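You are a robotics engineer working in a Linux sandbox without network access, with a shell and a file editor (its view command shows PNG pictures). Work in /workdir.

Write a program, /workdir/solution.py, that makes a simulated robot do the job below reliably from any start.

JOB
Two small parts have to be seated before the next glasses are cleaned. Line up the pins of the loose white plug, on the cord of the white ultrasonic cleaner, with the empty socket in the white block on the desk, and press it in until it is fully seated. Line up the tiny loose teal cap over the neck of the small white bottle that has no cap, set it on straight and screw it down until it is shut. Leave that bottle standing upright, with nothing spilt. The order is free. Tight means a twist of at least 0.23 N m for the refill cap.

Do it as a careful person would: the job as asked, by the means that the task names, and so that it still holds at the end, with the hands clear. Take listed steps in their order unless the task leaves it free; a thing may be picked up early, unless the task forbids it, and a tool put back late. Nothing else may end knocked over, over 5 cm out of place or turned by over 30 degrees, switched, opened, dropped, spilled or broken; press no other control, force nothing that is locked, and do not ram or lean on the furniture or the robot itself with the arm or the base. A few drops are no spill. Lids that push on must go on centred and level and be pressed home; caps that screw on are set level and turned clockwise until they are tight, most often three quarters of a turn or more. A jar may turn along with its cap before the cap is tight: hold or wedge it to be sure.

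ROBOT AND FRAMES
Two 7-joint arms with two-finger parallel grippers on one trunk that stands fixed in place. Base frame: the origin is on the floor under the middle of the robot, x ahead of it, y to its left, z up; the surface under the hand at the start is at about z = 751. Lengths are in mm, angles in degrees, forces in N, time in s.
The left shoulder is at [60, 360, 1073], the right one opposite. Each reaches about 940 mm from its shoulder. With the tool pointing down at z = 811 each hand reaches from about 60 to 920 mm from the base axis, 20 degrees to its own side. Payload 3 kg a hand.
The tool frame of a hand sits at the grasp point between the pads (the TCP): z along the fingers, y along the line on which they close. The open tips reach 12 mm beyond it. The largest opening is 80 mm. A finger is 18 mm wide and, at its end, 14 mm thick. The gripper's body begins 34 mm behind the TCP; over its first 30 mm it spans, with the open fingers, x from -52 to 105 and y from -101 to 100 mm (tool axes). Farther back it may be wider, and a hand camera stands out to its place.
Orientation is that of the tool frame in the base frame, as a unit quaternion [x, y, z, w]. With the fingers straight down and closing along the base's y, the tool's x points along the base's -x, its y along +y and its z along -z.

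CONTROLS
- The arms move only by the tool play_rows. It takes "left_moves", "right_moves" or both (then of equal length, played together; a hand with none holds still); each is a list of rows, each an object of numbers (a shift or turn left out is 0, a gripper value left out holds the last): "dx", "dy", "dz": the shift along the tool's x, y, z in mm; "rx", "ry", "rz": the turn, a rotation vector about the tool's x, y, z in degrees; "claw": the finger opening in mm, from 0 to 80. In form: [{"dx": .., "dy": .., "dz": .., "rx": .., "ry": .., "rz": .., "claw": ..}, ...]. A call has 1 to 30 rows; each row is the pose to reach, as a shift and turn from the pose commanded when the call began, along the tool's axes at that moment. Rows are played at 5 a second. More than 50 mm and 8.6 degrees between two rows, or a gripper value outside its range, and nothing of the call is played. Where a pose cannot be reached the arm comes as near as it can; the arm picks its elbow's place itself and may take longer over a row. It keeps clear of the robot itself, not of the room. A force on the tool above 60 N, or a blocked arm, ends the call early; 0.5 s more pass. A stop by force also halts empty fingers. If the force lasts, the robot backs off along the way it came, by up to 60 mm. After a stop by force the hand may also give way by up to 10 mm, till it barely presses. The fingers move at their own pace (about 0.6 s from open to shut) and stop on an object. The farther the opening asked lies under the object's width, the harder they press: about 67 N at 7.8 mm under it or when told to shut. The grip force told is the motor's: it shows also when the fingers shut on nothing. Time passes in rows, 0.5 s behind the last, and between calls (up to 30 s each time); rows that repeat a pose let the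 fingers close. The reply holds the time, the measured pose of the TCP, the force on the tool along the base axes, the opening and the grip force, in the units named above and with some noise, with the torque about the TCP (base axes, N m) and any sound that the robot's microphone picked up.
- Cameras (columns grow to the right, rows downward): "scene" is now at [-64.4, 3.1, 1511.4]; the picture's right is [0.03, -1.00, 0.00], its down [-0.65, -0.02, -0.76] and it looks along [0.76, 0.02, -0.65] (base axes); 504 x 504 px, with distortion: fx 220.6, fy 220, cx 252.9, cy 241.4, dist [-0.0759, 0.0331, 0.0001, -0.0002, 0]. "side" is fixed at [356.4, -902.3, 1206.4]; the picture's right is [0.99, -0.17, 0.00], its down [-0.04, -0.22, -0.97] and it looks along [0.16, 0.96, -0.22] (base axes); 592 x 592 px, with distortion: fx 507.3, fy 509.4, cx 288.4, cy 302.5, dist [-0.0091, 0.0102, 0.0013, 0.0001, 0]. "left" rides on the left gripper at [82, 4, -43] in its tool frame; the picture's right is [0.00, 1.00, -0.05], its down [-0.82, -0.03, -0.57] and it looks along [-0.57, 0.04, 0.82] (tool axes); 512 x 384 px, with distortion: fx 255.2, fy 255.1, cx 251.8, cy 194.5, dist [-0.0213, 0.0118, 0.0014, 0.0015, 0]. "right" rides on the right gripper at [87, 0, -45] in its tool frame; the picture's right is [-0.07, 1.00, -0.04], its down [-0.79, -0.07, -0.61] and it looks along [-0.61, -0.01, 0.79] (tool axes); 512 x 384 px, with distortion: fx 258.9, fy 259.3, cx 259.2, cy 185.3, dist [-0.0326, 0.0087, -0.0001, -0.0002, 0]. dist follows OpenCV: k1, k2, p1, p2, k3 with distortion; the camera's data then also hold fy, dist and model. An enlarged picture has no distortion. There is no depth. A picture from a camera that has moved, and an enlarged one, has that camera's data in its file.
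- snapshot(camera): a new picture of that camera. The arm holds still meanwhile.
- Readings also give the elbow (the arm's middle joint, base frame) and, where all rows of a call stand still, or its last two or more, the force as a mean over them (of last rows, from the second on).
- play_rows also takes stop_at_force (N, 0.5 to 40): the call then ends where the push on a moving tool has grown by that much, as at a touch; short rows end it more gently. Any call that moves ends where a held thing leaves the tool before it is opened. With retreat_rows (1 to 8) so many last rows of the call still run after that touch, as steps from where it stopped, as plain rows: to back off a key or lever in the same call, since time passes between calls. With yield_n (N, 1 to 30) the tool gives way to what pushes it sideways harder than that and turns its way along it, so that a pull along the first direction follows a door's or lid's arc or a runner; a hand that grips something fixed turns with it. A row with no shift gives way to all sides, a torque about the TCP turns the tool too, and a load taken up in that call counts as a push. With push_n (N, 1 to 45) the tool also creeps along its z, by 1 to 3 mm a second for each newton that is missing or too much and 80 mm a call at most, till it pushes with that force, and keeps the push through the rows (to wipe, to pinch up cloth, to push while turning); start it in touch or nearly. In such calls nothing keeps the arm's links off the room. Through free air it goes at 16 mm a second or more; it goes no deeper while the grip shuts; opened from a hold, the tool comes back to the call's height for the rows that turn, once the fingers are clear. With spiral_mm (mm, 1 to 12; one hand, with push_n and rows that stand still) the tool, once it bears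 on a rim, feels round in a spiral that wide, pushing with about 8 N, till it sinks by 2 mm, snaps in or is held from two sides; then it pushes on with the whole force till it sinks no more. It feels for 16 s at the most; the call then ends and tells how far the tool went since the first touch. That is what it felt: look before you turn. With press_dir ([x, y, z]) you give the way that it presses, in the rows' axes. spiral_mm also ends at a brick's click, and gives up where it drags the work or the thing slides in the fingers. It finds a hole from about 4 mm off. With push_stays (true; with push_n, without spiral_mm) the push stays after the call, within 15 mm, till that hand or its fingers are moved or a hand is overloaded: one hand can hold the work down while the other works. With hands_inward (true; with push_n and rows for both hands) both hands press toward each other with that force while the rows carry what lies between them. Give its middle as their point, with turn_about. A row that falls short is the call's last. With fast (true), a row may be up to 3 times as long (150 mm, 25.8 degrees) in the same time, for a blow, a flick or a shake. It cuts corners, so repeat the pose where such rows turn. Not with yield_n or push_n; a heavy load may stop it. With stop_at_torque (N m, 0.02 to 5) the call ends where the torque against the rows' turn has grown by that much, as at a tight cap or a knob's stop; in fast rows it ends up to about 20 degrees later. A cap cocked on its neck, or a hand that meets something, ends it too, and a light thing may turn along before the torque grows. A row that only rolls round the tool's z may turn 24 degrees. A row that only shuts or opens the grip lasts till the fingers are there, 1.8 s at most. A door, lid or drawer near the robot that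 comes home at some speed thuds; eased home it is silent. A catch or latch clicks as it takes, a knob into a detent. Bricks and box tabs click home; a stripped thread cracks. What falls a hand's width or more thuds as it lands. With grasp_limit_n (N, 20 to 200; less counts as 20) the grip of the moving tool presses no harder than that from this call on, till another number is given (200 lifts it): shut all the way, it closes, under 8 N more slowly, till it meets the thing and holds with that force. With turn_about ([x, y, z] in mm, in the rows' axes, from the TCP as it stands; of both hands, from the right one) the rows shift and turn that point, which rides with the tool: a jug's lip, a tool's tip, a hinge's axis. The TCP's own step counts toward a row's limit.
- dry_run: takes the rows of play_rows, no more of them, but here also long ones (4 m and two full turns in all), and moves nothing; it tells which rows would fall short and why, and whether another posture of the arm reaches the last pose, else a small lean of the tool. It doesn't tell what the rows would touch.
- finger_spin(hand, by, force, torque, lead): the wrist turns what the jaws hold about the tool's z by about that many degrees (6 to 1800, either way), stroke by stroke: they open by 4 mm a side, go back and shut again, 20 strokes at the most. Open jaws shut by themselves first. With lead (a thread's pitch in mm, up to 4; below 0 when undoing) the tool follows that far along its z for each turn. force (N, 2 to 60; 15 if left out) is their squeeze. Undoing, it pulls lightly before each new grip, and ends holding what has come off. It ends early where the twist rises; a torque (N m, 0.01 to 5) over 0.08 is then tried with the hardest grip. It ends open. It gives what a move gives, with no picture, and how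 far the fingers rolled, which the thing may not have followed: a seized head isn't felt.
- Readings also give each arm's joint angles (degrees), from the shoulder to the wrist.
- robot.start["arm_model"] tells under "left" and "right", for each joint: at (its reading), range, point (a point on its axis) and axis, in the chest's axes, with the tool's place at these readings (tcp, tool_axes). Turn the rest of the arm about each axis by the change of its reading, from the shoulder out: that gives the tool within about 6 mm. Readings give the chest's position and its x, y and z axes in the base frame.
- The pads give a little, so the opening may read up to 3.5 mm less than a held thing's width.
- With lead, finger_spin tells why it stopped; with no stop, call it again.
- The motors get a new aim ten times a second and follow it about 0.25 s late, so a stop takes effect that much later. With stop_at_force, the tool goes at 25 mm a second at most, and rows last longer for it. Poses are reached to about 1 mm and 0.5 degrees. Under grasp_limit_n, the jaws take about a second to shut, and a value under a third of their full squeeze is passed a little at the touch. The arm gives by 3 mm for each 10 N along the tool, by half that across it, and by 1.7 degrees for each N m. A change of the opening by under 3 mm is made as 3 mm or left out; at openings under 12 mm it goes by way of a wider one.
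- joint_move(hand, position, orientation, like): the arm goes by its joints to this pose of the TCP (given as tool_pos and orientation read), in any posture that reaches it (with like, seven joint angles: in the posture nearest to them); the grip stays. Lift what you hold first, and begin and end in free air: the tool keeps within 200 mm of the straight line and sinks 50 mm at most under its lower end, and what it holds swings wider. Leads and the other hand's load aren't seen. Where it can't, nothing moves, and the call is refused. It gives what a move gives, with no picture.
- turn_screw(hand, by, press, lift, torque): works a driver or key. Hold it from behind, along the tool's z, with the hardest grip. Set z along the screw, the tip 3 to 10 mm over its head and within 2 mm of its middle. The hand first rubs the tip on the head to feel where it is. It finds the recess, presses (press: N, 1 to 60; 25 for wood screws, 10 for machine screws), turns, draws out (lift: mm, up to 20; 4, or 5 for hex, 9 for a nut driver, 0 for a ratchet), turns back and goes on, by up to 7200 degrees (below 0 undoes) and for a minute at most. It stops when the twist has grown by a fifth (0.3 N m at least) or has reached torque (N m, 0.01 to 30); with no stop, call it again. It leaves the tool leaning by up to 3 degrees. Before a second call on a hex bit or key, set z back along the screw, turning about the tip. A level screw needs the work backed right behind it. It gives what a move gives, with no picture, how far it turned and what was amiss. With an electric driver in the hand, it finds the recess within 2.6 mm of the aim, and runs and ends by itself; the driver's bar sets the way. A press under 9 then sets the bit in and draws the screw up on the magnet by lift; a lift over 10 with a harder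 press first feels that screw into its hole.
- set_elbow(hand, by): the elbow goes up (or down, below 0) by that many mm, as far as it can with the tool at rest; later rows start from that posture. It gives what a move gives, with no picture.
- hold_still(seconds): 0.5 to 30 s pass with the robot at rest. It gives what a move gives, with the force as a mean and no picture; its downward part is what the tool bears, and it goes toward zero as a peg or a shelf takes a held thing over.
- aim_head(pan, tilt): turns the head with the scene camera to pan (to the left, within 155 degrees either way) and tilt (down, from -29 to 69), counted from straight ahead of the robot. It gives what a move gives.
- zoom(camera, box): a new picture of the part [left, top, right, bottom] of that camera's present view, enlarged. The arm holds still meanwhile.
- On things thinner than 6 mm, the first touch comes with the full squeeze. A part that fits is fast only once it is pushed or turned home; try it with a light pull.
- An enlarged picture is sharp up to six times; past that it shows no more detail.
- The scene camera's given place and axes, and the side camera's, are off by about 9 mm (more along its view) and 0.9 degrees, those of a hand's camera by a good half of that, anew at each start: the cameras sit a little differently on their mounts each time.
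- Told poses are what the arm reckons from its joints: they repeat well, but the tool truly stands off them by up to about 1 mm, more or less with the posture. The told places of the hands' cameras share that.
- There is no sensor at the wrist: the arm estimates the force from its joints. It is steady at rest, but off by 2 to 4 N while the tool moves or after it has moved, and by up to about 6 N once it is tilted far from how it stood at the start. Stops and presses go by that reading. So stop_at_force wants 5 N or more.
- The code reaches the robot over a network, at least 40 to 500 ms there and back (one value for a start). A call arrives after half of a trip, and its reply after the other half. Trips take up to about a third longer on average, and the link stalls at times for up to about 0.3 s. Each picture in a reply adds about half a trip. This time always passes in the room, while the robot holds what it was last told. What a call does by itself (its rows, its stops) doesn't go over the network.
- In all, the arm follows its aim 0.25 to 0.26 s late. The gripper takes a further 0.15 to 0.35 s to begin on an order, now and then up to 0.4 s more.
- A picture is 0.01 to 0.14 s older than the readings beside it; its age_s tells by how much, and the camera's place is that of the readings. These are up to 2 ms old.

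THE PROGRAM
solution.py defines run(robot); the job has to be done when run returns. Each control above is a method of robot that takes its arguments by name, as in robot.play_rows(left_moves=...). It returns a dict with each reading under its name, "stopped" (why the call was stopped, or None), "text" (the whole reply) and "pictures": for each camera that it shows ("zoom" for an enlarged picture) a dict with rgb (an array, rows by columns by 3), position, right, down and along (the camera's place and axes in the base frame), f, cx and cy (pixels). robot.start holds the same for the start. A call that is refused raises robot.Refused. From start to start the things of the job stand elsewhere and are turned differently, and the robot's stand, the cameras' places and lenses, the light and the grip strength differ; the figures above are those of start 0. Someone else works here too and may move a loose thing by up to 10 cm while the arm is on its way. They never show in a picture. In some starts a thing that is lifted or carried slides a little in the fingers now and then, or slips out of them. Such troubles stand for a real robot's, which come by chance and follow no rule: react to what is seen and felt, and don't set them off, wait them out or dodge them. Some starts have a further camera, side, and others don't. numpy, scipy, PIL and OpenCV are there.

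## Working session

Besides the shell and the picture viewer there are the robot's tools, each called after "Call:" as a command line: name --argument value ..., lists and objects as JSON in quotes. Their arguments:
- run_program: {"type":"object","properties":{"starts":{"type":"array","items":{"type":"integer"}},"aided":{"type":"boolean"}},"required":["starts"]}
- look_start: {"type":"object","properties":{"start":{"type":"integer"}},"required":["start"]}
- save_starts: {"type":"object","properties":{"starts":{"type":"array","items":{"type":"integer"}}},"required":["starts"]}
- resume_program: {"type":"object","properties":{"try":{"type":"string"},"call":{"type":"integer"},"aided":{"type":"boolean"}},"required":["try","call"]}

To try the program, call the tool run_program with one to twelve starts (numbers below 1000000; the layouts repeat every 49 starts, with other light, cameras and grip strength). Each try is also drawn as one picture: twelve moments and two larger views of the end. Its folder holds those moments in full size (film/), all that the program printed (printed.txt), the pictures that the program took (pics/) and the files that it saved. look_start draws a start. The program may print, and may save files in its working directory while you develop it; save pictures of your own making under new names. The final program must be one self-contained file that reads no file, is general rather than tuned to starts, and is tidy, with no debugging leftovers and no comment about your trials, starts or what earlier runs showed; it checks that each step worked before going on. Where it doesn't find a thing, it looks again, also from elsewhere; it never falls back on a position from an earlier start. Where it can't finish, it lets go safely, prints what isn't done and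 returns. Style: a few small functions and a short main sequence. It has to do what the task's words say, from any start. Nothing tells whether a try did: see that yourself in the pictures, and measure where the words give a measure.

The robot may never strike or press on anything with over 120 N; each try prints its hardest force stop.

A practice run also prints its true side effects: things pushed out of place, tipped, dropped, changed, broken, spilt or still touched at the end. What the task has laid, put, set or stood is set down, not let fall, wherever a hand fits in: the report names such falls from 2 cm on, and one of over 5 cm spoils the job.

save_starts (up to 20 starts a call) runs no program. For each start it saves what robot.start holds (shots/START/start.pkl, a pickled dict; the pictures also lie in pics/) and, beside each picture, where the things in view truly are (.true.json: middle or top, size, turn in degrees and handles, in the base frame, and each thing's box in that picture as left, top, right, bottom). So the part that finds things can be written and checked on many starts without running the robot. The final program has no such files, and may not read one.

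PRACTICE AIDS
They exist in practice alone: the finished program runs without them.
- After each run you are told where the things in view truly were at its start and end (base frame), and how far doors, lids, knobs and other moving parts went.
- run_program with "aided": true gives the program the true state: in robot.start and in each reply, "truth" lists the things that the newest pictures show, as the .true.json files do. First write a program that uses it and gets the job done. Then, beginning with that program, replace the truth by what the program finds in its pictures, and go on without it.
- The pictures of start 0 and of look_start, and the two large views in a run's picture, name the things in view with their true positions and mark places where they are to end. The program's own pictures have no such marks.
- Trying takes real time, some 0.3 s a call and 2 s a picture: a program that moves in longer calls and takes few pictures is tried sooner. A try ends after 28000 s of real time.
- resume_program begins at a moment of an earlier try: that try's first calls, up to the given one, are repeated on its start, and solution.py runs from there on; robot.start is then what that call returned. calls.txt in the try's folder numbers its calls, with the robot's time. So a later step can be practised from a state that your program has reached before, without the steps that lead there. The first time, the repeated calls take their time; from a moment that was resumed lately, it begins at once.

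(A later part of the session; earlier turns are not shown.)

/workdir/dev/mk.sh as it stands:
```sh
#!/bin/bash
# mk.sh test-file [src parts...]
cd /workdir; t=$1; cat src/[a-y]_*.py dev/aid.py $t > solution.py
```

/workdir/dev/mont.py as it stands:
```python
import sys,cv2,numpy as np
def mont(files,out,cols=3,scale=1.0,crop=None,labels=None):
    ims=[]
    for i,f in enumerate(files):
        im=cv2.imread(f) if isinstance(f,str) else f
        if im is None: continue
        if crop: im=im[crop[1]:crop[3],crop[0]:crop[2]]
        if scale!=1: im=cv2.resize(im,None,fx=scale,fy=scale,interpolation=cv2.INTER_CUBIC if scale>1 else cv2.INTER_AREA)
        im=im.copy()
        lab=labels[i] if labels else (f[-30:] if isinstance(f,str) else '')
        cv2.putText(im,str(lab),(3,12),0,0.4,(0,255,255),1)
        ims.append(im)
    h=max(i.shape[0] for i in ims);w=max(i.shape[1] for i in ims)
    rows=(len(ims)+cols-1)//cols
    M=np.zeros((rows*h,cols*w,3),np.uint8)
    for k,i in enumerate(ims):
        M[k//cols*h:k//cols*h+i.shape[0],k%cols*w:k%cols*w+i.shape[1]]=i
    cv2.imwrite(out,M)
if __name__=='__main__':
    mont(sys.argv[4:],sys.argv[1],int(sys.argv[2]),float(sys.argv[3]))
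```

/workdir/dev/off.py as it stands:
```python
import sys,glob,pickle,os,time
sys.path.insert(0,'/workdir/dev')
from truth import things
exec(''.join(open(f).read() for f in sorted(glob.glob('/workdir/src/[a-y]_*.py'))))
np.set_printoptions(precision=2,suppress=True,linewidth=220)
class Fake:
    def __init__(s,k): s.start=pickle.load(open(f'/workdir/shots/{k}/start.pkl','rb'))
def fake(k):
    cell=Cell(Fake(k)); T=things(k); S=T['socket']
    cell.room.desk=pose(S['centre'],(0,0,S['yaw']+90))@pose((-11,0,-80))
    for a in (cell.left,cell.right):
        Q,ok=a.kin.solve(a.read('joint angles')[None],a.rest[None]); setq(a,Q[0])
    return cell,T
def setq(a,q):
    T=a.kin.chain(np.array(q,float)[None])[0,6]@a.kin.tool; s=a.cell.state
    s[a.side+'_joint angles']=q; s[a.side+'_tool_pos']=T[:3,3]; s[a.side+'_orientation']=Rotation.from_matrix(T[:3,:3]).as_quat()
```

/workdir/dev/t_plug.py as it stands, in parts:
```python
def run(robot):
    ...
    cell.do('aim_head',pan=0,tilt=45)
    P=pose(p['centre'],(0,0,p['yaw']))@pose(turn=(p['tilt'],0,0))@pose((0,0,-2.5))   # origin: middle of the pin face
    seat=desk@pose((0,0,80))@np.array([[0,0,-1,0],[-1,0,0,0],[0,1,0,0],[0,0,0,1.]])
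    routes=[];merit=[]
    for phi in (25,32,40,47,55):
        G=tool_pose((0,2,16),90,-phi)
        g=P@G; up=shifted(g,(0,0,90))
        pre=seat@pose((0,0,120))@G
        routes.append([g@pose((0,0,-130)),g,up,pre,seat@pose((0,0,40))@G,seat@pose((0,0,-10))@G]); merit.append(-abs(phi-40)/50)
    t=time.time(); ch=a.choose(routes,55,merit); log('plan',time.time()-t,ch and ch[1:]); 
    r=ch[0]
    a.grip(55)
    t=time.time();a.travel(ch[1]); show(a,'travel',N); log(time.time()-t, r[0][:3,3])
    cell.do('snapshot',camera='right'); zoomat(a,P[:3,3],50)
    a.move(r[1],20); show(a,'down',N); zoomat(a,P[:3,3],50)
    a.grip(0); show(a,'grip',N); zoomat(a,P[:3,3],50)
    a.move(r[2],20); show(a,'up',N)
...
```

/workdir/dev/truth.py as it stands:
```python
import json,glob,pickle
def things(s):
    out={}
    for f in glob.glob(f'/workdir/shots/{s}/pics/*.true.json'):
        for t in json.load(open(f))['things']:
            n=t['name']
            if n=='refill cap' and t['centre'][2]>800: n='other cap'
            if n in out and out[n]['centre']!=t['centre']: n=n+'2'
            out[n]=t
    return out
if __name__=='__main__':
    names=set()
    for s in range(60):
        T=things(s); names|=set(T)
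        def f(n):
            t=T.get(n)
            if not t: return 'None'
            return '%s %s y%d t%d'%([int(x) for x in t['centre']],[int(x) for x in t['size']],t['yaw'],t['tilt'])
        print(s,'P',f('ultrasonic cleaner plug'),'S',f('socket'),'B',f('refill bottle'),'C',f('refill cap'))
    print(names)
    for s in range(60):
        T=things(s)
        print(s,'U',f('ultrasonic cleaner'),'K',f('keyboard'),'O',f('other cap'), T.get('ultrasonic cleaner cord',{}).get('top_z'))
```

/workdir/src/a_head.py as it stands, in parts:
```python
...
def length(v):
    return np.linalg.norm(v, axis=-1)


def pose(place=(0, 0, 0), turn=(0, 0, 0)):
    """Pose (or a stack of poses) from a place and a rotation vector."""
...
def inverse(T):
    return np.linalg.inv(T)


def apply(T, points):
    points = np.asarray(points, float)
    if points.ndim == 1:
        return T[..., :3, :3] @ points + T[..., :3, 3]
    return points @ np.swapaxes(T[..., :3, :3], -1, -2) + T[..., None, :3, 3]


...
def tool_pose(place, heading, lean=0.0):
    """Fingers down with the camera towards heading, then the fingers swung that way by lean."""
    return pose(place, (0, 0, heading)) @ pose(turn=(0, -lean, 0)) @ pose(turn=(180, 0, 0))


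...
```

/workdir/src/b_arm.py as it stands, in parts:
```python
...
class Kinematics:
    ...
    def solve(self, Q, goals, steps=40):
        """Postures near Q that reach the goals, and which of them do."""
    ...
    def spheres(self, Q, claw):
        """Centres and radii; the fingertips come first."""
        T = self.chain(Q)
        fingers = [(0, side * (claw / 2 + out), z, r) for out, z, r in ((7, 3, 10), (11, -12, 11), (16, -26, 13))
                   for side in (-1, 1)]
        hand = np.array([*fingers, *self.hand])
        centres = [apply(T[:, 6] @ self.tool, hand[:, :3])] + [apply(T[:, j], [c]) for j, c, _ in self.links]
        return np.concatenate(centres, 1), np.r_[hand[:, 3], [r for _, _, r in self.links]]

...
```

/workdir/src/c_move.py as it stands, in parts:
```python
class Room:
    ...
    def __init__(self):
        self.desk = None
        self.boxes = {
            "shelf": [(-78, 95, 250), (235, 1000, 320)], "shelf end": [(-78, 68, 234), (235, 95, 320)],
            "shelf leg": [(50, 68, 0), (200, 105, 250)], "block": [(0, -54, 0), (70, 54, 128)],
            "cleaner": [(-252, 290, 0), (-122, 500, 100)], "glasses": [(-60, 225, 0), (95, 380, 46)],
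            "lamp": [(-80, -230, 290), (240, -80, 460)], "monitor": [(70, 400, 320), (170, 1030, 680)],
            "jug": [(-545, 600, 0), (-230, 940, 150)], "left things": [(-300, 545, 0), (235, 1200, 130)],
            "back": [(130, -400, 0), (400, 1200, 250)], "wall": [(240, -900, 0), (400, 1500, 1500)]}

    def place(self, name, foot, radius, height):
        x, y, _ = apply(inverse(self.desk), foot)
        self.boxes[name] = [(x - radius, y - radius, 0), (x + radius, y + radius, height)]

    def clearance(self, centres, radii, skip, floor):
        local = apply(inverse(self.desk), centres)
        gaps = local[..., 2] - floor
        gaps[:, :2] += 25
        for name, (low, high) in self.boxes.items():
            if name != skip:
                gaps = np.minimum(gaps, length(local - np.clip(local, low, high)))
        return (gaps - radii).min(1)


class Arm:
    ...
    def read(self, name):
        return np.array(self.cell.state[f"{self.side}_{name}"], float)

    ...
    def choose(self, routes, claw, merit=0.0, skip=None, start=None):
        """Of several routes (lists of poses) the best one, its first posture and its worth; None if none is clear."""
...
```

```bash
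cd /workdir && cat > /tmp/t.py <<'E'
exec(open('dev/off.py').read())
for k in (1,2,4,6,7,8,11,15,16,19,21,23,26,28,31,32,33,34,35,42,44,45,46):
    cell,T=fake(k); desk=cell.room.desk
    cell.room.place('bottle',T['refill bottle']['centre'],22,107)
    p=T['ultrasonic cleaner plug']
    P=pose(p['centre'],(0,0,p['yaw']))@pose(turn=(min(29,p['tilt']),0,0))@pose((0,0,-2.5))
    c=apply(P,(0,0,12))
    out=[]
    for a in (cell.right,cell.left):
      for mis in (0,15,30,45):
        R=[];D=[]
        for s in {mis,-mis}:
            for h in (90,-90):
                for lean in (-15,0,15,30,40,48,55):
                    g=tool_pose(c,p['yaw']+h+s,lean); R.append([g@pose((0,0,-70)),g]); D.append(lean)
        ch=a.choose(R,60); out.append('%.1f/%2d'%(ch[2],np.degrees(np.arcsin(ch[0][1][2,0])).round()) if ch else '  -   ')
      out.append('|')
    print(k,apply(inverse(desk),c).round(),(p['yaw']-T['socket']['yaw'])%360-180,p['tilt'],'\t',*out)
E
python3 /tmp/t.py
```

```text
1 [ 22. 208.  29.] -8.0 28 	   -      -      -      -    |   -      -      -      -    |
2 [ 14. 110.  30.] -146.0 25 	   -      -      -    1.0/55 |   -      -      -    0.8/55 |
4 [-113.  148.   29.] 82.0 29 	 1.6/48 1.8/40 1.8/40 1.9/30 |   -      -    1.2/30 1.9/15 |
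6 [-139.  197.   30.] -34.0 26 	 1.1/ 0 1.2/15 1.4/15 1.4/48 | 1.1/ 0 1.2/15 1.1/15 1.0/15 |
7 [  2. 125.  30.] -137.0 25 	   -      -    0.6/55 0.9/48 |   -      -    0.3/55 0.8/48 |
8 [-15. 141.  28.] -51.0 27 	   -      -      -      -    |   -      -      -    0.9/40 |
11 [-95. 210.  29.] -11.0 27 	   -    1.2/-15   -    1.2/40 |   -    1.3/15   -    1.2/48 |
15 [-66. 187.  32.] 168.0 1 	   -      -    1.1/40 1.5/40 |   -      -      -      -    |
16 [-48. 115.  32.] -161.0 37 	 1.5/40 1.6/40 1.6/30 1.3/40 | 1.6/48 1.6/30 1.6/30 1.3/30 |
19 [-46. 109.  29.] 30.0 29 	 1.5/40 1.7/40 1.7/40 1.5/30 | 1.5/48 1.6/40 1.6/40 1.4/40 |
21 [-76.  71.  28.] -81.0 29 	   -      -    1.7/40 1.6/40 |   -      -    0.8/55 0.7/40 |
23 [-68. 107.  30.] -130.0 25 	   -      -      -      -    |   -      -    1.6/40 1.9/30 |
26 [-61. 146.  29.] 25.0 30 	 1.9/30 1.9/30 1.5/48 0.6/48 |   -      -      -      -    |
28 [-117.  174.   30.] -118.0 25 	 1.8/40 1.9/40 1.9/30 1.8/40 | 1.9/30 1.8/30 1.9/15 1.8/30 |
31 [-126.  220.   29.] 35.0 27 	 1.1/48 1.7/40 1.8/40 1.7/40 | 1.0/55 1.7/40 1.8/40 0.8/-15 |
32 [-261.  240.   25.] 123.0 45 	 1.4/40 1.5/48 1.4/48 1.4/48 |   -    1.4/15 0.8/-15 1.3/40 |
33 [ 40. 191.  32.] 155.0 13 	   -      -      -      -    |   -      -      -      -    |
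34 [ -0. 182.  29.] 43.0 29 	   -      -      -      -    |   -      -      -      -    |
35 [-191.  205.   31.] 23.0 17 	 0.6/40 1.6/30 1.9/-15 1.9/-15 | 1.0/55 1.7/40 1.8/-15 1.8/ 0 |
42 [-134.  181.   31.] -71.0 17 	 1.1/48 1.5/15 1.9/40 1.8/40 | 1.0/30 1.2/15 1.5/15 1.6/15 |
44 [-21. 142.  31.] 102.0 19 	   -      -    0.9/40 1.0/40 |   -      -    0.8/40 0.9/40 |
45 [ 24. 146.  29.] -23.0 29 	   -    0.9/40   -      -    |   -      -      -      -    |
46 [-61. 131.  29.] -27.0 28 	   -    1.0/48 1.8/40 1.9/40 | 1.3/30 1.3/30 1.8/30 1.9/30 |
```

```bash
cd /workdir && cat >> dev/off.py <<'E'
def why(a,q,claw,n=3):
    c,r=a.kin.spheres(q[None],claw); L=apply(inverse(a.cell.room.desk),c[0]); o=[]
    g=L[:,2]-r; g[:2]+=25; o.append((g.min().round(),'floor',int(g.argmin())))
    for name,(lo,hi) in a.cell.room.boxes.items():
        g=length(L-np.clip(L,lo,hi))-r; o.append((g.min().round(),name,int(g.argmin())))
    return ' '.join('%s#%d:%d'%(b,c,a) for a,b,c in sorted(o)[:n])
E
cat > /tmp/t.py <<'E'
exec(open('dev/off.py').read())
for k in (1,2,7,8,33,34,44,45):
    cell,T=fake(k); desk=cell.room.desk
    p=T['ultrasonic cleaner plug']
    P=pose(p['centre'],(0,0,p['yaw']))@pose(turn=(min(29,p['tilt']),0,0))@pose((0,0,-2.5))
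    c=apply(P,(0,0,12))
    print(k,apply(inverse(desk),c).round(),(p['yaw']-T['socket']['yaw'])%360-180,p['tilt'],c.round())
    for a in (cell.right,cell.left):
      for h in range(-60,91,15):
        R=[]
        for lean in (35,42,50,58,65,72):
            g=tool_pose(c+[0,0,3],T['socket']['yaw']+90+h,lean)@pose((0,0,-3)); R.append([g])
        ch=a.choose(R,60)
        if ch: print('   ',a.side,h,'%.1f/%2d'%(ch[2],np.degrees(np.arcsin(ch[0][0][2,0])).round()),ch[1].round(),why(a,ch[1],60,2))
E
python3 /tmp/t.py; python3 dev/mont.py /tmp/a.png 3 1 shots/{1,33,34,8,45,7}/pics/000_side.png
```

```text
1 [ 22. 208.  29.] -8.0 28 [864. -31. 773.]
2 [ 14. 110.  30.] -146.0 25 [805. -44. 771.]
    right -45 1.1/50 [ 41.  73. -19.  56. -42.  50. -73.] shelf leg#26:7 glasses#15:14
    right -30 0.9/50 [ 48.  70. -31.  71. -38.  28. -79.] shelf leg#26:4 glasses#6:11
    right -15 1.0/58 [ 59.  77. -51.  78. -39.   5. -72.] glasses#6:8 block#1:10
    right 0 0.7/65 [  29.   62.   -7.   73. -131.   25.  -30.] block#5:3 floor#22:4
    left -60 1.0/58 [10. 75. 33. 61. 66. 11. 67.] glasses#15:5 cleaner#37:8
    left -45 0.8/58 [13. 80. 39. 51. 89. -5. 48.] glasses#15:3 shelf leg#26:11
    left -30 0.6/58 [ 38.  80.  -9.  40. 134.  -4.  59.] glasses#15:4 shelf leg#26:12
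    left -15 0.6/65 [  46.   79.  -37.   50. -119.    4.  -18.] glasses#15:2 shelf end#36:3
    left 0 0.7/65 [  25.   71.   10.   62. -117.   36.  -53.] shelf#36:2 block#5:3
7 [  2. 125.  30.] -137.0 25 [ 814. -102.  782.]
    right -45 1.0/50 [ 40.  70. -22.  61. -39.  51. -71.] glasses#6:4 shelf leg#26:18
    right -30 0.9/50 [ 46.  67. -32.  75. -38.  29. -77.] glasses#6:3 shelf leg#26:15
    right -15 0.9/50 [ 52.  70. -43.  83. -26.   8. -91.] glasses#6:4 shelf leg#26:12
    right 0 1.1/50 [  51.   71.  -38.   87.   16.   -8. -143.] glasses#6:8 shelf leg#26:12
    right 15 0.5/58 [   6.   61.   15.   75. -145.   17.  -43.] block#14:2 shelf end#35:10
    left 0 1.1/50 [  39.   80.  -16.   45.  -43.   17. -106.] glasses#6:8 shelf#36:15
    left 15 0.5/65 [ 40.  86. -11.  33. -74.  38. -74.] floor#22:4 block#14:5
8 [-15. 141.  28.] -51.0 27 [879.  85. 780.]
    left -45 0.8/50 [21. 73.  1. 55. 75. 13. 94.] glasses#6:0 cleaner#36:1
    left -30 1.0/35 [  -1.   79.   33.   54.  -53.   22. -162.] cleaner#36:5 shelf#32:6
    left -15 1.3/35 [  20.   72.   -3.   57.  -15.   17. -155.] glasses#6:10 shelf leg#26:11
    left 0 1.3/35 [  26.   74.  -13.   54.  -15.   23. -135.] glasses#6:10 shelf leg#26:16
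    left 15 1.2/50 [ 36.  78. -29.  53. -32.  25. -95.] glasses#6:11 block#14:14
33 [ 40. 191.  32.] 155.0 13 [859.  46. 772.]
34 [ -0. 182.  29.] 43.0 29 [809.   5. 781.]
    right 30 1.0/42 [  16.   67.   10.   74.  -21.   -2. -174.] glasses#0:1 block#21:7
    left 30 0.8/50 [ 48.  75. -31.  58. -30.  39. -83.] glasses#0:1 shelf#36:2
44 [-21. 142.  31.] 102.0 19 [758.  31. 786.]
    right -45 1.2/42 [ 45.  73. -15.  50. -32.  60. -76.] glasses#6:9 shelf#32:12
    right -30 1.3/35 [ 41.  64. -12.  66. -33.  43. -87.] shelf#32:11 glasses#6:13
    right -15 1.3/35 [  45.   61.  -18.   75.  -28.   27. -101.] glasses#6:13 shelf leg#26:18
    right 0 1.3/35 [  43.   60.  -18.   80.  -25.   15. -117.] glasses#6:13 shelf#31:23
    right 15 1.4/42 [  45.   61.  -22.   85.  -21.   -4. -131.] block#14:14 glasses#6:16
    left -45 1.2/42 [ 7. 58. 27. 89. 50. -2. 97.] glasses#6:9 shelf#32:12
    left -30 1.1/35 [  10.   57.   13.   90.  -41.    1. -158.] cleaner#35:7 shelf#32:11
    left -15 1.4/35 [  29.   54.   -8.   92.  -20.   -1. -149.] glasses#6:13 shelf leg#26:16
    left 0 1.3/35 [  40.   56.  -19.   91.  -23.    5. -126.] glasses#6:13 shelf#36:15
    left 15 1.3/50 [ 63.  68. -46.  91. -27.   4. -89.] glasses#6:16 block#14:20
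    left 30 0.8/65 [ 58.  66. -36.  81. -63.  34. -51.] block#14:2 floor#22:6
45 [ 24. 146.  29.] -23.0 29 [834. -96. 768.]
    right -30 0.8/50 [ 43.  71. -32.  70. -38.  23. -82.] glasses#6:1 shelf leg#26:11
    right -15 1.1/42 [  39.   68.  -28.   75.  -22.    9. -112.] glasses#6:7 shelf#32:11
    right 0 0.8/50 [  41.   72.  -27.   79.   14.  -11. -156.] block#14:0 glasses#6:1
```

View /tmp/a.png

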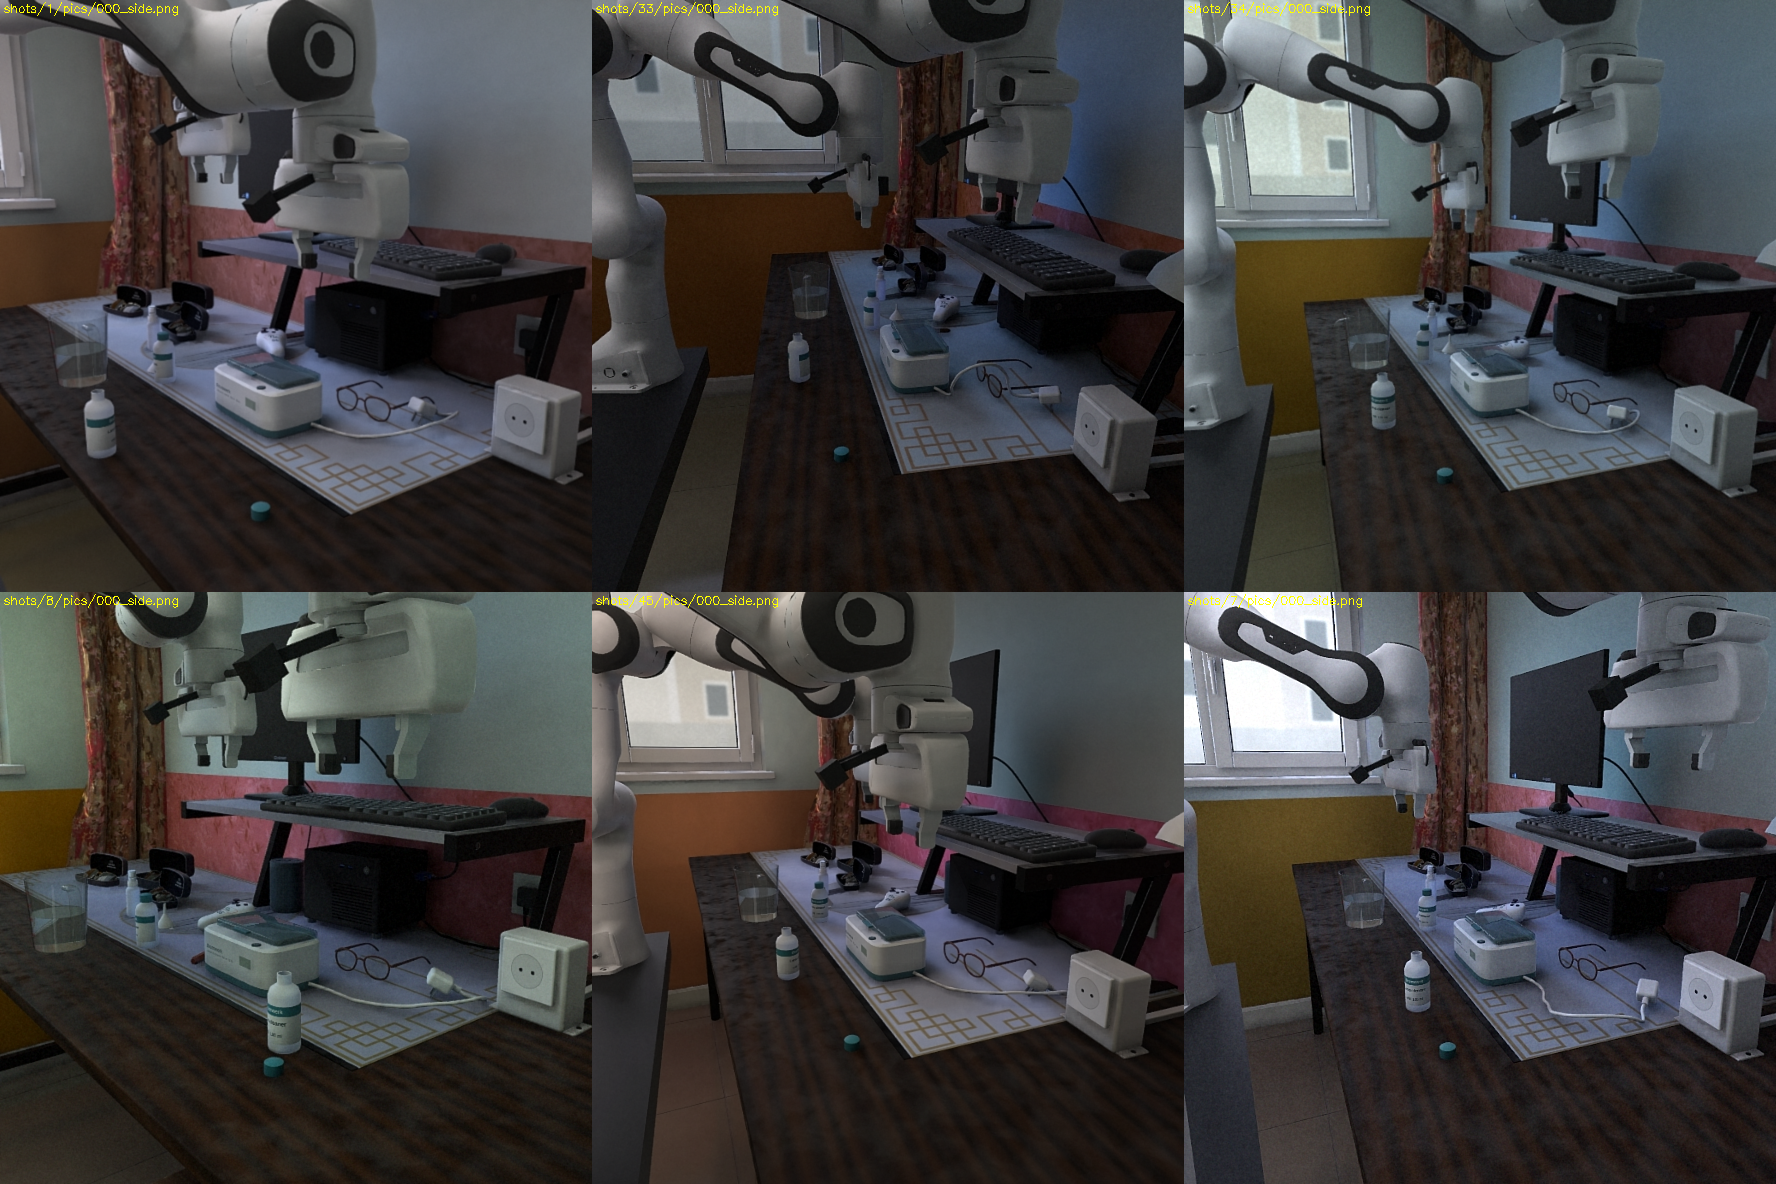

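```bash
cd /workdir && python3 - <<'E'
p='/workdir/src/c_move.py'; s=open(p).read()
s=s.replace('"glasses": [(-60, 225, 0), (95, 380, 46)],','"glasses": [(-52, 229, 0), (-22, 365, 44)],\n            "temples": [(-40, 240, 0), (115, 380, 42)],')
open(p,'w').write(s)
E
cat > /tmp/t.py <<'E'
exec(open('dev/off.py').read())
G=[]
for k in range(49):
    cell,T=fake(k); desk=cell.room.desk
    for n in T:
        if 'reading' in n: G.append((n,*apply(inverse(desk),T[n]['centre']).round(),T[n].get('size'),T[n].get('yaw',0)-T['socket']['yaw']))
for g in sorted(G)[::6]: print(*g)
for k in (1,2,8,33,34,45):
    cell,T=fake(k); desk=cell.room.desk
    p=T['ultrasonic cleaner plug']
    P=pose(p['centre'],(0,0,p['yaw']))@pose(turn=(min(29,p['tilt']),0,0))@pose((0,0,-2.5))
    c=apply(P,(0,0,12))
    print(k,apply(inverse(desk),c).round(),(p['yaw']-T['socket']['yaw'])%360-180,p['tilt'],c.round())
    for a in (cell.right,cell.left):
      for h in range(-60,91,15):
        R=[];D=[]
        for lean in (30,35,42,50,58,65):
          for roll in (-10,0,10):
            g=tool_pose(c+[0,0,4],T['socket']['yaw']+90+h,lean)@pose(turn=(0,0,roll))@pose((0,0,-9)); R.append([g]);D.append((lean,roll))
        ch=a.choose(R,54)
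        if ch: print('   ',a.side,h,'%.1f'%ch[2],D[np.argmin([abs(r[0]-ch[0][0]).sum() for r in R])],ch[1].round(),why(a,ch[1],54,2))
E
python3 /tmp/t.py
```

```text
reading glasses -47.0 295.0 25.0 [147.0, 15.0, 47.0] 8.0
reading glasses -40.0 295.0 24.0 [139.0, 14.0, 44.0] 8.0
reading glasses -37.0 295.0 22.0 [130.0, 13.0, 42.0] 8.0
reading glasses left temple 55.0 243.0 23.0 None 94.0
1 [ 22. 208.  29.] -8.0 28 [864. -31. 773.]
2 [ 14. 110.  30.] -146.0 25 [805. -44. 771.]
    right -45 1.4 (58, 0) [ 44.  74. -21.  56. -49.  53. -66.] temples#15:16 floor#22:17
    right -30 1.5 (50, 10) [ 50.  69. -33.  72. -36.  27. -69.] shelf leg#26:18 block#26:19
    right -15 1.3 (58, 10) [ 61.  78. -53.  80. -35.   4. -64.] floor#24:15 block#1:16
    right 0 1.0 (50, 10) [  52.   71.  -38.   85.   -7.  -10. -115.] shelf leg#26:6 block#3:8
    left -60 1.3 (58, 10) [15. 71. 22. 62. 81. 16. 52.] cleaner#36:15 floor#24:15
    left -45 1.3 (50, 10) [21. 71. 20. 63. 65. -1. 81.] shelf#32:14 shelf leg#26:15
    left -30 1.1 (58, 10) [ 40.  77. -14.  46. 141.  -1.  45.] floor#24:15 block#1:22
    left -15 1.1 (50, -10) [  46.   73.  -30.   70.  -22.   -6. -112.] shelf leg#26:8 cleaner#35:10
    left 0 0.9 (50, 0) [  53.   75.  -38.   68.  -21.    7. -105.] shelf leg#26:3 block#5:5
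8 [-15. 141.  28.] -51.0 27 [879.  85. 780.]
    left -45 0.9 (50, 0) [25. 72. -8. 57. 86. 17. 90.] cleaner#36:5 glasses#23:8
    left -30 1.4 (50, 10) [ 33.  76. -17.  54.  87.   6. 100.] glasses#7:19 temples#6:21
    left -15 1.5 (35, 10) [  23.   71.   -7.   60.   -6.   15. -170.] cleaner#36:14 shelf leg#26:14
    left 0 1.8 (42, 10) [  29.   72.  -18.   60.  -25.   15. -132.] shelf leg#26:23 glasses#6:24
    left 15 1.8 (50, 10) [  38.   77.  -31.   56.  -30.   24. -105.] floor#24:25 block#14:28
    left 30 0.7 (58, 10) [ 32.  86. -19.  33. -48.  50. -90.] block#14:6 floor#24:14
33 [ 40. 191.  32.] 155.0 13 [859.  46. 772.]
    right 0 0.6 (50, 10) [  33.   86.  -15.   36.  -38.   21. -101.] glasses#22:2 temples#0:6
    right 15 0.9 (50, 0) [  33.   84.  -16.   44.  -16.    5. -141.] temples#2:7 glasses#6:11
    left 0 0.9 (42, -10) [  34.   72.  -21.   64.  -15.    9. -122.] shelf#32:2 temples#2:2
    left 15 0.8 (50, 10) [  52.   84.  -49.   62.    8.   15. -128.] temples#0:7 block#21:18
34 [ -0. 182.  29.] 43.0 29 [809.   5. 781.]
    right -15 1.1 (35, 0) [  38.   66.  -16.   66.  -24.   26. -112.] shelf#31:7 glasses#4:9
    right 0 1.2 (35, 10) [  36.   64.  -14.   72.  -18.   15. -122.] shelf#31:9 glasses#2:10
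    right 15 1.1 (35, 10) [  29.   63.   -5.   74.  -13.    8. -147.] glasses#2:6 shelf#31:7
    right 30 1.2 (50, 10) [  17.   67.   13.   78.    1.  -14. -187.] block#21:9 glasses#0:9
    left -15 1.2 (35, 0) [  29.   63.   -7.   75.  -18.    9. -148.] shelf#31:7 glasses#4:9
    left 0 1.2 (35, 10) [  43.   66.  -24.   73.   -2.   15. -148.] shelf#31:9 glasses#2:10
    left 15 1.0 (35, 10) [  51.   71.  -36.   67.    7.   26. -135.] glasses#2:6 shelf#31:7
    left 30 1.1 (58, 10) [ 50.  74. -30.  59. -43.  41. -82.] block#14:9 glasses#0:9
45 [ 24. 146.  29.] -23.0 29 [834. -96. 768.]
    right -45 0.8 (50, 0) [ 37.  72. -19.  59. -44.  45. -75.] glasses#23:0 shelf#32:8
    right -30 1.2 (50, 0) [ 44.  70. -33.  71. -39.  23. -82.] temples#6:10 glasses#23:14
    right -15 1.3 (58, 10) [ 52.  77. -50.  75. -53.   1. -54.] floor#24:15 glasses#7:16
    right 0 1.1 (58, 10) [  -8.   70.   37.   75. -139.   31.  -56.] glasses#6:13 floor#24:15
    left -15 0.5 (42, 0) [  35.   91.  -13.   27.  -12.   25. -143.] cleaner#35:5 shelf#32:12
    left 0 0.3 (58, 10) [  43.   95.  -40.   26.  -22.   25. -110.] cleaner#35:9 glasses#6:13
```

```bash
cd /workdir && python3 - <<'E'
p='/workdir/src/c_move.py'; s=open(p).read()
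s=s.replace("        gaps[:, :2] += 25\n","")
open(p,'w').write(s)
p='/workdir/src/b_arm.py'; s=open(p).read()
s=s.replace("""        fingers = [(0, side * (claw / 2 + out), z, r) for out, z, r in ((7, 3, 10), (11, -12, 11), (16, -26, 13))
                   for side in (-1, 1)]
        hand = np.array([*fingers, *self.hand])
""","""        hand = np.array([(0, claw / 2 + 14, -22, 13), (0, -claw / 2 - 14, -22, 13), *self.hand])
""").replace("Centres and radii; the fingertips come first.","Centres and radii of the spheres. The fingertips are left out, as they go among the things.")
open(p,'w').write(s)
E
sed -i 's|seat@pose((0,0,-10))@G|seat@pose((0,0,-2))@G|' dev/t_plug.py; dev/mk.sh dev/t_plug.py
```

```text
(no output)
```

Call:
run_program --starts '[38]' --aided true

```text
start 38: the program ran to its end; ended at 44 s after 34 calls; force stops 0; side effects: none; picture: runs/013_start38/film.png
truly, at the start (base frame, mm): ultrasonic cleaner plug middle [583.0, 19.0, 764.0], turned 60.0 degrees; socket middle [783.0, -135.0, 823.0], turned -93.0 degrees; refill bottle middle [387.0, 156.0, 795.0], turned -125.0 degrees; keyboard middle [791.0, 190.0, 1032.0], turned -91.0 degrees; cleaner lid middle [615.0, 268.0, 836.0], turned to -0.0 degrees (shut 0.0, open 98.0); cleaner start button middle [551.0, 211.0, 827.0], slid to -0.0 (shut 0.0, open 2.0); ultrasonic cleaner middle [604.0, 268.0, 785.0], turned -93.0 degrees; refill cap middle [565.0, 564.0, 844.0], turned -138.0 degrees; empty refill bottle middle [565.0, 564.0, 796.0], turned -138.0 degrees; computer mouse middle [972.0, 11.0, 1039.0], turned -110.0 degrees; lens brush middle [699.0, 467.0, 751.0], turned -42.0 degrees; ultrasonic cleaner cord middle [612.0, 25.0, 753.0]; reading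 glasses middle [750.0, 163.0, 765.0], turned -85.0 degrees; monitor screen middle [924.0, 576.0, 1250.0], turned to -0.0 degrees (shut 0.0, open 15.0)
truly, at the end (base frame, mm): ultrasonic cleaner plug middle [764.0, -134.0, 823.0], turned -93.0 degrees; socket middle [783.0, -135.0, 823.0], turned -93.0 degrees; refill bottle middle [387.0, 156.0, 795.0], turned -125.0 degrees; ultrasonic cleaner cord middle [677.0, -9.0, 753.0]; reading glasses left temple middle [836.0, 112.0, 764.0], turned to 0.0 degrees (shut 84.0, open 0.0); reading glasses middle [750.0, 163.0, 765.0], turned -85.0 degrees; desk lamp middle [893.0, -335.0, 971.0], turned -113.0 degrees; refill cap middle [402.0, 3.0, 750.0], turned -138.0 degrees; computer mouse middle [972.0, 11.0, 1039.0], turned -110.0 degrees; keyboard middle [791.0, 190.0, 1032.0], turned -91.0 degrees; cleaner start button middle [551.0, 211.0, 827.0], slid to -0.0 (shut 0.0, open 2.0); desk lamp cord middle [1056.0, -198.0, 779.0]; desk lamp plug middle [1088.0, -168.0, 904.0], turned -93.0 degrees; reading glasses right temple middle [824.0, 230.0, 764.0], turned to 0.0 degrees (shut 88.0, open 0.0); refill cap middle [565.0, 564.0, 844.0], turned -138.0 degrees; cleaner lid middle [615.0, 268.0, 836.0], turned to -0.0 degrees (shut 0.0, open 98.0)
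truly, parts that move: cleaner lid turns from 0 (shut) to 98 (open) degrees: -0 at the start, -0 to -0 on the way, -0 at the end; cleaner start button slides from 0 (shut) to 2 (open) mm: -0 at the start, -0 to -0 on the way, -0 at the end; monitor screen turns from 0 (shut) to 15 (open) degrees: -0 at the start, -0 to -0 on the way, -0 at the end; reading glasses left temple turns from 84 (shut) to 0 (open) degrees: 0 at the start, 0 to 0 on the way, 0 at the end; reading glasses right temple turns from 88 (shut) to 0 (open) degrees: 0 at the start, 0 to 0 on the way, 0 at the end; top pedestal drawer slides from 0 (shut) to 455 (open) mm: 0 at the start, 0 to 0 on the way, 0 at the end; desk lamp switch slides from 0 (shut) to 2 (open) mm: -0 at the start, -0 to -0 on the way, -0 at the end
```

```bash
cd /workdir && d=$(ls -d runs/*|tail -1); cat $d/log.txt; python3 dev/mont.py /tmp/a.png 4 0.7 $(ls $d/pics/*.png | tail -n 8)
```

```text
plan 0.14874529838562012 (array([102.7 ,  63.86, -75.51, 106.74,  60.08,  60.15,  36.54]), np.float64(0.5121677704167333))
travel 15.3 [563.7, 30.5, 904.3] F [1.0, -0.5, -0.7] T [0.19, -0.01, 0.04] gap 54.9 0.0 q [102.  61. -73. 107.  57.  58.  38.] ([583.0, 19.0, 764.0], 60.0, 28) 
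5.973214149475098 [563.55  30.23 904.02]
down 18.4 [587.0, 15.9, 776.8] F [-0.7, 0.5, 0.4] T [0.03, -0.01, 0.13] gap 54.9 0.1 q [ 92.  70. -61. 102.  66.  48.  34.] ([583.0, 19.0, 764.0], 60.0, 28) 
grip 20.4 [586.9, 16.1, 777.0] F [-0.7, 0.5, 0.4] T [0.02, -0.02, 0.11] gap 36.0 31.5 q [ 92.  70. -61. 102.  66.  48.  34.] ([582.0, 19.0, 764.0], 60.0, 28) 
up 22.6 [586.7, 17.2, 866.9] F [0.4, -0.2, -2.4] T [0.14, -0.04, -0.02] gap 36.0 32.5 q [ 96.  63. -69. 105.  59.  55.  36.] ([582.0, 20.0, 854.0], 60.0, 29) 
pre 27.5 [636.5, -127.6, 823.9] F [0.9, 0.8, -0.8] T [0.07, 0.06, 0.0] gap 36.0 31.9 q [ 86.  64. -55. 109. 148.   5. 100.] ([651.0, -129.0, 823.0], -93.0, 90) 
pre2 29.3 [716.2, -132.2, 825.3] F [-1.5, -0.7, 0.4] T [0.09, -0.1, 0.21] gap 36.0 32.4 q [ 70.  65. -47.  94. 138.   0. 102.] ([730.0, -133.0, 824.0], -93.0, 91) 
near 31.0 [732.3, -132.2, 825.4] F [-0.4, -0.3, -1.9] T [0.03, -0.27, 0.1] gap 36.0 31.7 q [ 64.  63. -43.  88. 140.  -3.  95.] ([746.0, -133.0, 824.0], -93.0, 90) 
touch 33.9 [744.8, -132.5, 824.4] F [3.0, 0.3, -0.8] T [0.04, -0.1, -0.07] gap 36.0 32.0 q [ 60.  63. -40.  85. 137.  -5.  95.] ([759.0, -134.0, 823.0], -93.0, 90) ["stopped in row 10 (right hand): the force on the tool changed by as much as was asked; the commanded pose now lies on the row's line, as far along as the tool got"]
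spiral 36.9 [750.2, -132.4, 824.5] F [-12.8, -3.9, 1.1] T [0.03, -0.26, -0.08] gap 36.0 31.9 q [ 57.  63. -37.  83. 135.  -6.  96.] ([764.0, -134.0, 823.0], -93.0, 90) ['the right tool went since the first touch: [4.8, 0.0, -0.1]', 'the right forearm leant on something, up to 85 N', 'hardest press of base, trunk or arm so far: 80 N', 'stops so far: 1', 'stopped in row 10 (right hand): the arm was blocked (forearm on something outside); the commanded pose is now the measured one']
push 38.2 [750.3, -132.5, 824.4] F [-6.7, -2.7, 4.3] T [0.05, -0.39, -0.04] gap 36.0 32.3 q [ 58.  63. -38.  83. 136.  -6.  96.] ([764.0, -134.0, 823.0], -93.0, 90) ['the right forearm leant on something, up to 53 N', 'hardest press of base, trunk or arm so far: 80 N', 'stops so far: 2', 'stopped in row 2 (right hand): the arm was blocked (forearm on something outside); the commanded pose is now the measured one']
hold 40.1 [750.3, -132.5, 824.4] F [-4.4, -1.9, 2.3] T [0.05, -0.32, -0.06] gap 36.0 31.9 q [ 58.  63. -38.  83. 136.  -6.  96.] ([764.0, -134.0, 823.0], -93.0, 90) ['the right forearm leant on something, up to 5 N', 'hardest press of base, trunk or arm so far: 80 N', 'stops so far: 2']
open 41.8 [750.3, -132.4, 824.4] F [-0.7, -0.8, 0.1] T [0.05, -0.26, -0.05] gap 54.9 0.0 q [ 58.  63. -38.  83. 136.  -6.  95.] ([764.0, -134.0, 823.0], -93.0, 90) ['the right forearm leant on something, up to 16 N', 'hardest press of base, trunk or arm so far: 80 N', 'stops so far: 2']
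back 43.6 [690.7, -128.6, 875.3] F [0.8, -0.5, -0.6] T [0.06, -0.13, -0.02] gap 54.9 0.0 q [ 71.  54. -46. 100. 140.  -4.  93.] ([764.0, -134.0, 823.0], -93.0, 90) ['hardest press of base, trunk or arm so far: 80 N', 'stops so far: 2']
{'name': 'socket', 'centre': [783.0, -135.0, 823.0], 'size': [84.0, 84.0, 22.0], 'yaw': -93.0, 'tilt': 90, 'foot_top_z': [781.0, 865.0]}
```

View /tmp/a.png

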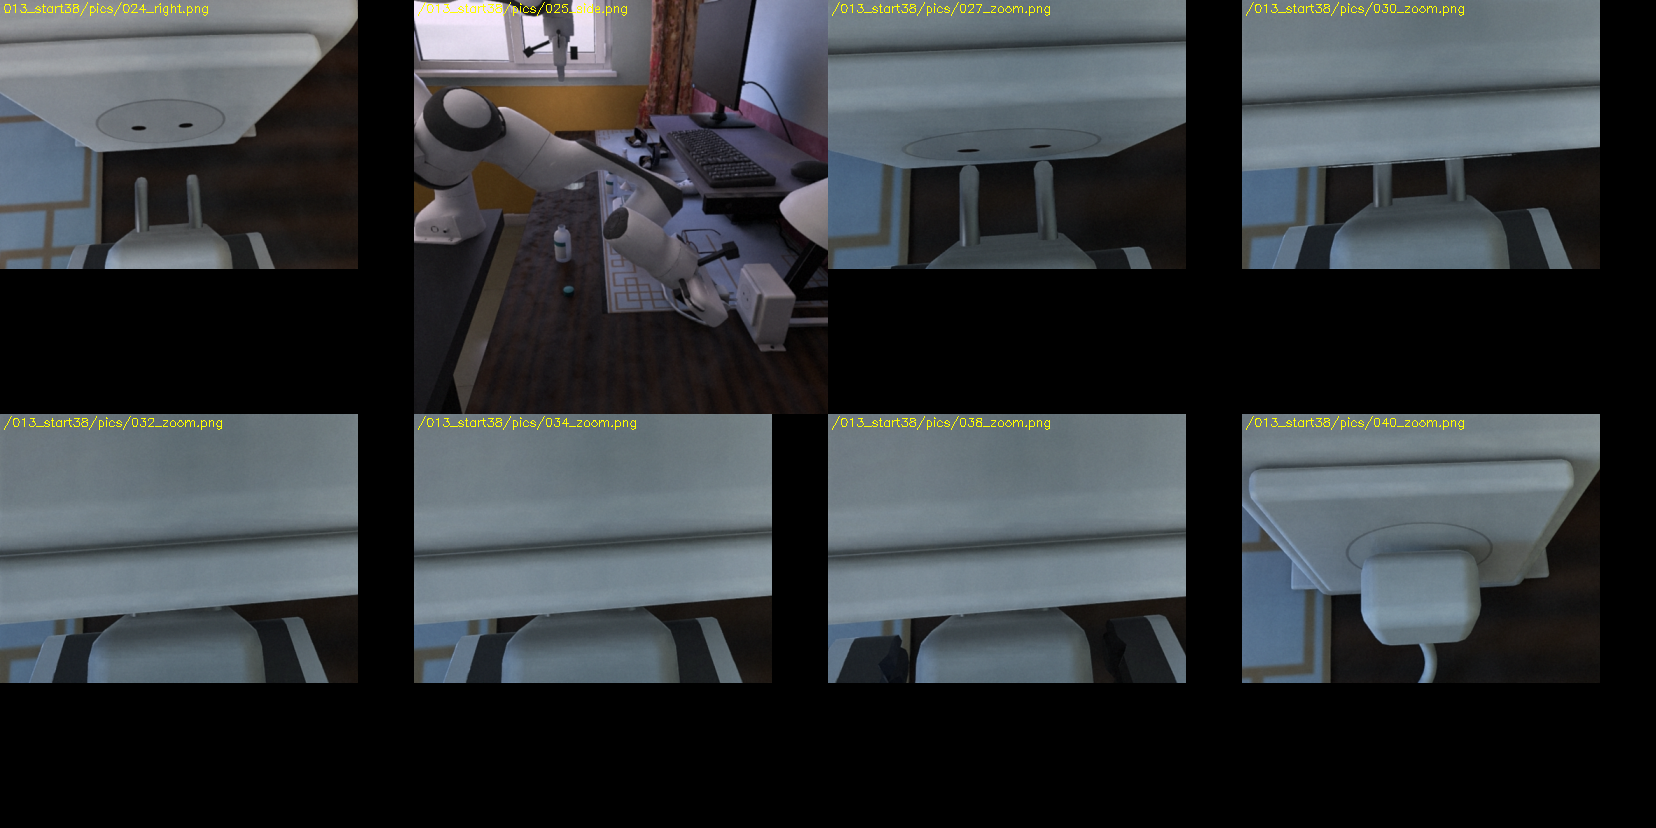

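```bash
cd /workdir && cat > /tmp/t.py <<'E'
exec(open('dev/off.py').read())
cell,T=fake(38); print(why(cell.right,np.array([57.,63,-37,83,135,-6,96]),36))
for k in (38,16,40,23,36,18):
    cell,T=fake(k); desk=cell.room.desk; print(k,desk[:3,3])
    cell.room.place('bottle',T['refill bottle']['centre'],22,107)
    seat=desk@pose((0,0,80))@np.array([[0,0,-1,0],[-1,0,0,0],[0,1,0,0],[0,0,0,1.]])
    for a in (cell.right,):
      for phi in (0,8,15,25,35,45,55,65):
        G=tool_pose((0,2,17),90,-phi)
        ch=a.choose([[seat@pose((0,0,80))@G,seat@G]],40,skip='block')
        print('  ',a.side,phi,*(() if not ch else ('%.2f'%ch[2],ch[1].round(),why(a,a.kin.solve(ch[1][None],ch[0][1])[0][0],40))))
E
python3 /tmp/t.py
```

```text
shelf#32:0 shelf end#32:0 block#1:23
38 [ 772.02 -134.42  743.  ]
   right 0 1.50 [  52.   45.  -22.  119. -139.   67.    0.] block#0:26 floor#18:26 shelf end#22:68
   right 8 1.50 [  51.   42.  -23.  119. -140.   56.   -2.] block#0:26 floor#18:34 shelf end#22:64
   right 15 1.50 [  50.   40.  -24.  117. -140.   46.   -4.] block#1:25 floor#18:41 shelf end#22:62
   right 25 1.53 [  20.   35.    5.  117. -141.   42.  -22.] block#0:24 floor#18:52 lamp#31:53
   right 35 1.54 [  -8.   39.   32.  115. -134.   40.  -44.] block#1:22 lamp#31:32 shelf end#26:59
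   right 45 1.56 [ -23.   47.   46.  114. -123.   39.  -64.] block#1:20 lamp#31:25 shelf end#26:39
   right 55 1.64 [  53.   42.  -30.  121.   10.   -8. -152.] block#0:17 shelf end#26:21 shelf#26:44
   right 65 1.25 [  34.   36.  -15.  117.  -22.    6. -132.] shelf end#26:10 block#0:13 lamp#27:33
16 [ 753.08 -198.66  739.  ]
   right 0
   right 8
   right 15
   right 25 1.11 [  17.   32.    3.  124. -143.   45.  -18.] block#1:24 bottle#28:51 floor#18:52
   right 35 1.53 [ -14.   36.   32.  122. -137.   42.  -39.] block#1:22 lamp#31:27 shelf end#26:59
   right 45 1.18 [ -29.   42.   46.  121. -126.   39.  -59.] lamp#31:16 block#0:20 shelf end#26:39
   right 55 1.64 [  49.   39.  -25.  127.   31.  -13. -172.] block#1:17 shelf end#26:21 shelf#26:44
   right 65 1.25 [  35.   33.  -20.  125.  -20.    1. -133.] shelf end#26:10 block#0:13 lamp#27:33
40 [ 973. -152.  750.]
   right 0
   right 8
   right 15
   right 25
   right 35
   right 45
   right 55
   right 65
23 [941.04 -49.96 739.  ]
   right 0
   right 8
   right 15
   right 25
   right 35
   right 45
   right 55
   right 65
36 [ 913.06 -292.85  748.  ]
   right 0 1.44 [  56.   73.  -53.   95. -142.   42.   27.] block#0:26 floor#18:26 shelf end#22:61
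   right 8 1.15 [  54.   69.  -52.   94. -150.   33.   29.] block#0:26 floor#18:34 shelf end#22:57
   right 15 0.83 [  36.   55.  -33.   93. -156.   32.   11.] block#1:25 floor#18:41 shelf end#22:55
   right 25 1.04 [  -7.   48.   15.   92. -153.   29.  -30.] block#1:24 floor#18:52 shelf end#22:53
   right 35 1.54 [  -5.   49.   10.   87. -137.   16.  -44.] block#0:22 lamp#31:52 shelf end#22:53
   right 45 1.85 [  23.   52.  -17.  101.   12.  -14. -169.] block#1:20 shelf end#26:39 shelf leg#22:53
   right 55 1.77 [  17.   49.  -13.   98.   -6.    0. -156.] block#0:17 shelf end#26:21 shelf#26:44
   right 65 1.35 [  11.   47.   -5.   93.   -7.   15. -160.] shelf end#26:10 block#0:13 lamp#27:33
18 [785.02 -62.58 742.  ]
   right 0 1.49 [  51.   48.  -19.  112. -142.   64.   -2.] block#1:26 floor#18:26 shelf end#22:64
   right 8 1.49 [  50.   45.  -20.  112. -142.   54.   -4.] block#0:26 floor#18:34 shelf end#22:59
   right 15 1.49 [  49.   43.  -20.  110. -142.   44.   -6.] block#0:25 floor#18:41 shelf end#22:56
   right 25 1.52 [  22.   39.    6.  109. -141.   39.  -25.] block#1:24 floor#18:52 lamp#31:54
   right 35 1.56 [  16.   40.   11.  106. -132.   29.  -38.] block#0:22 lamp#31:28 shelf end#22:54
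   right 45 1.61 [  10.   41.   14.  104. -114.   21.  -58.] block#0:20 lamp#31:25 shelf end#26:39
   right 55 1.65 [  53.   45.  -27.  114.    9.   -5. -154.] block#1:17 shelf end#26:21 shelf#26:44
   right 65 1.26 [  33.   39.  -10.  109.  -22.   10. -135.] shelf end#26:10 block#0:13 lamp#27:33
```

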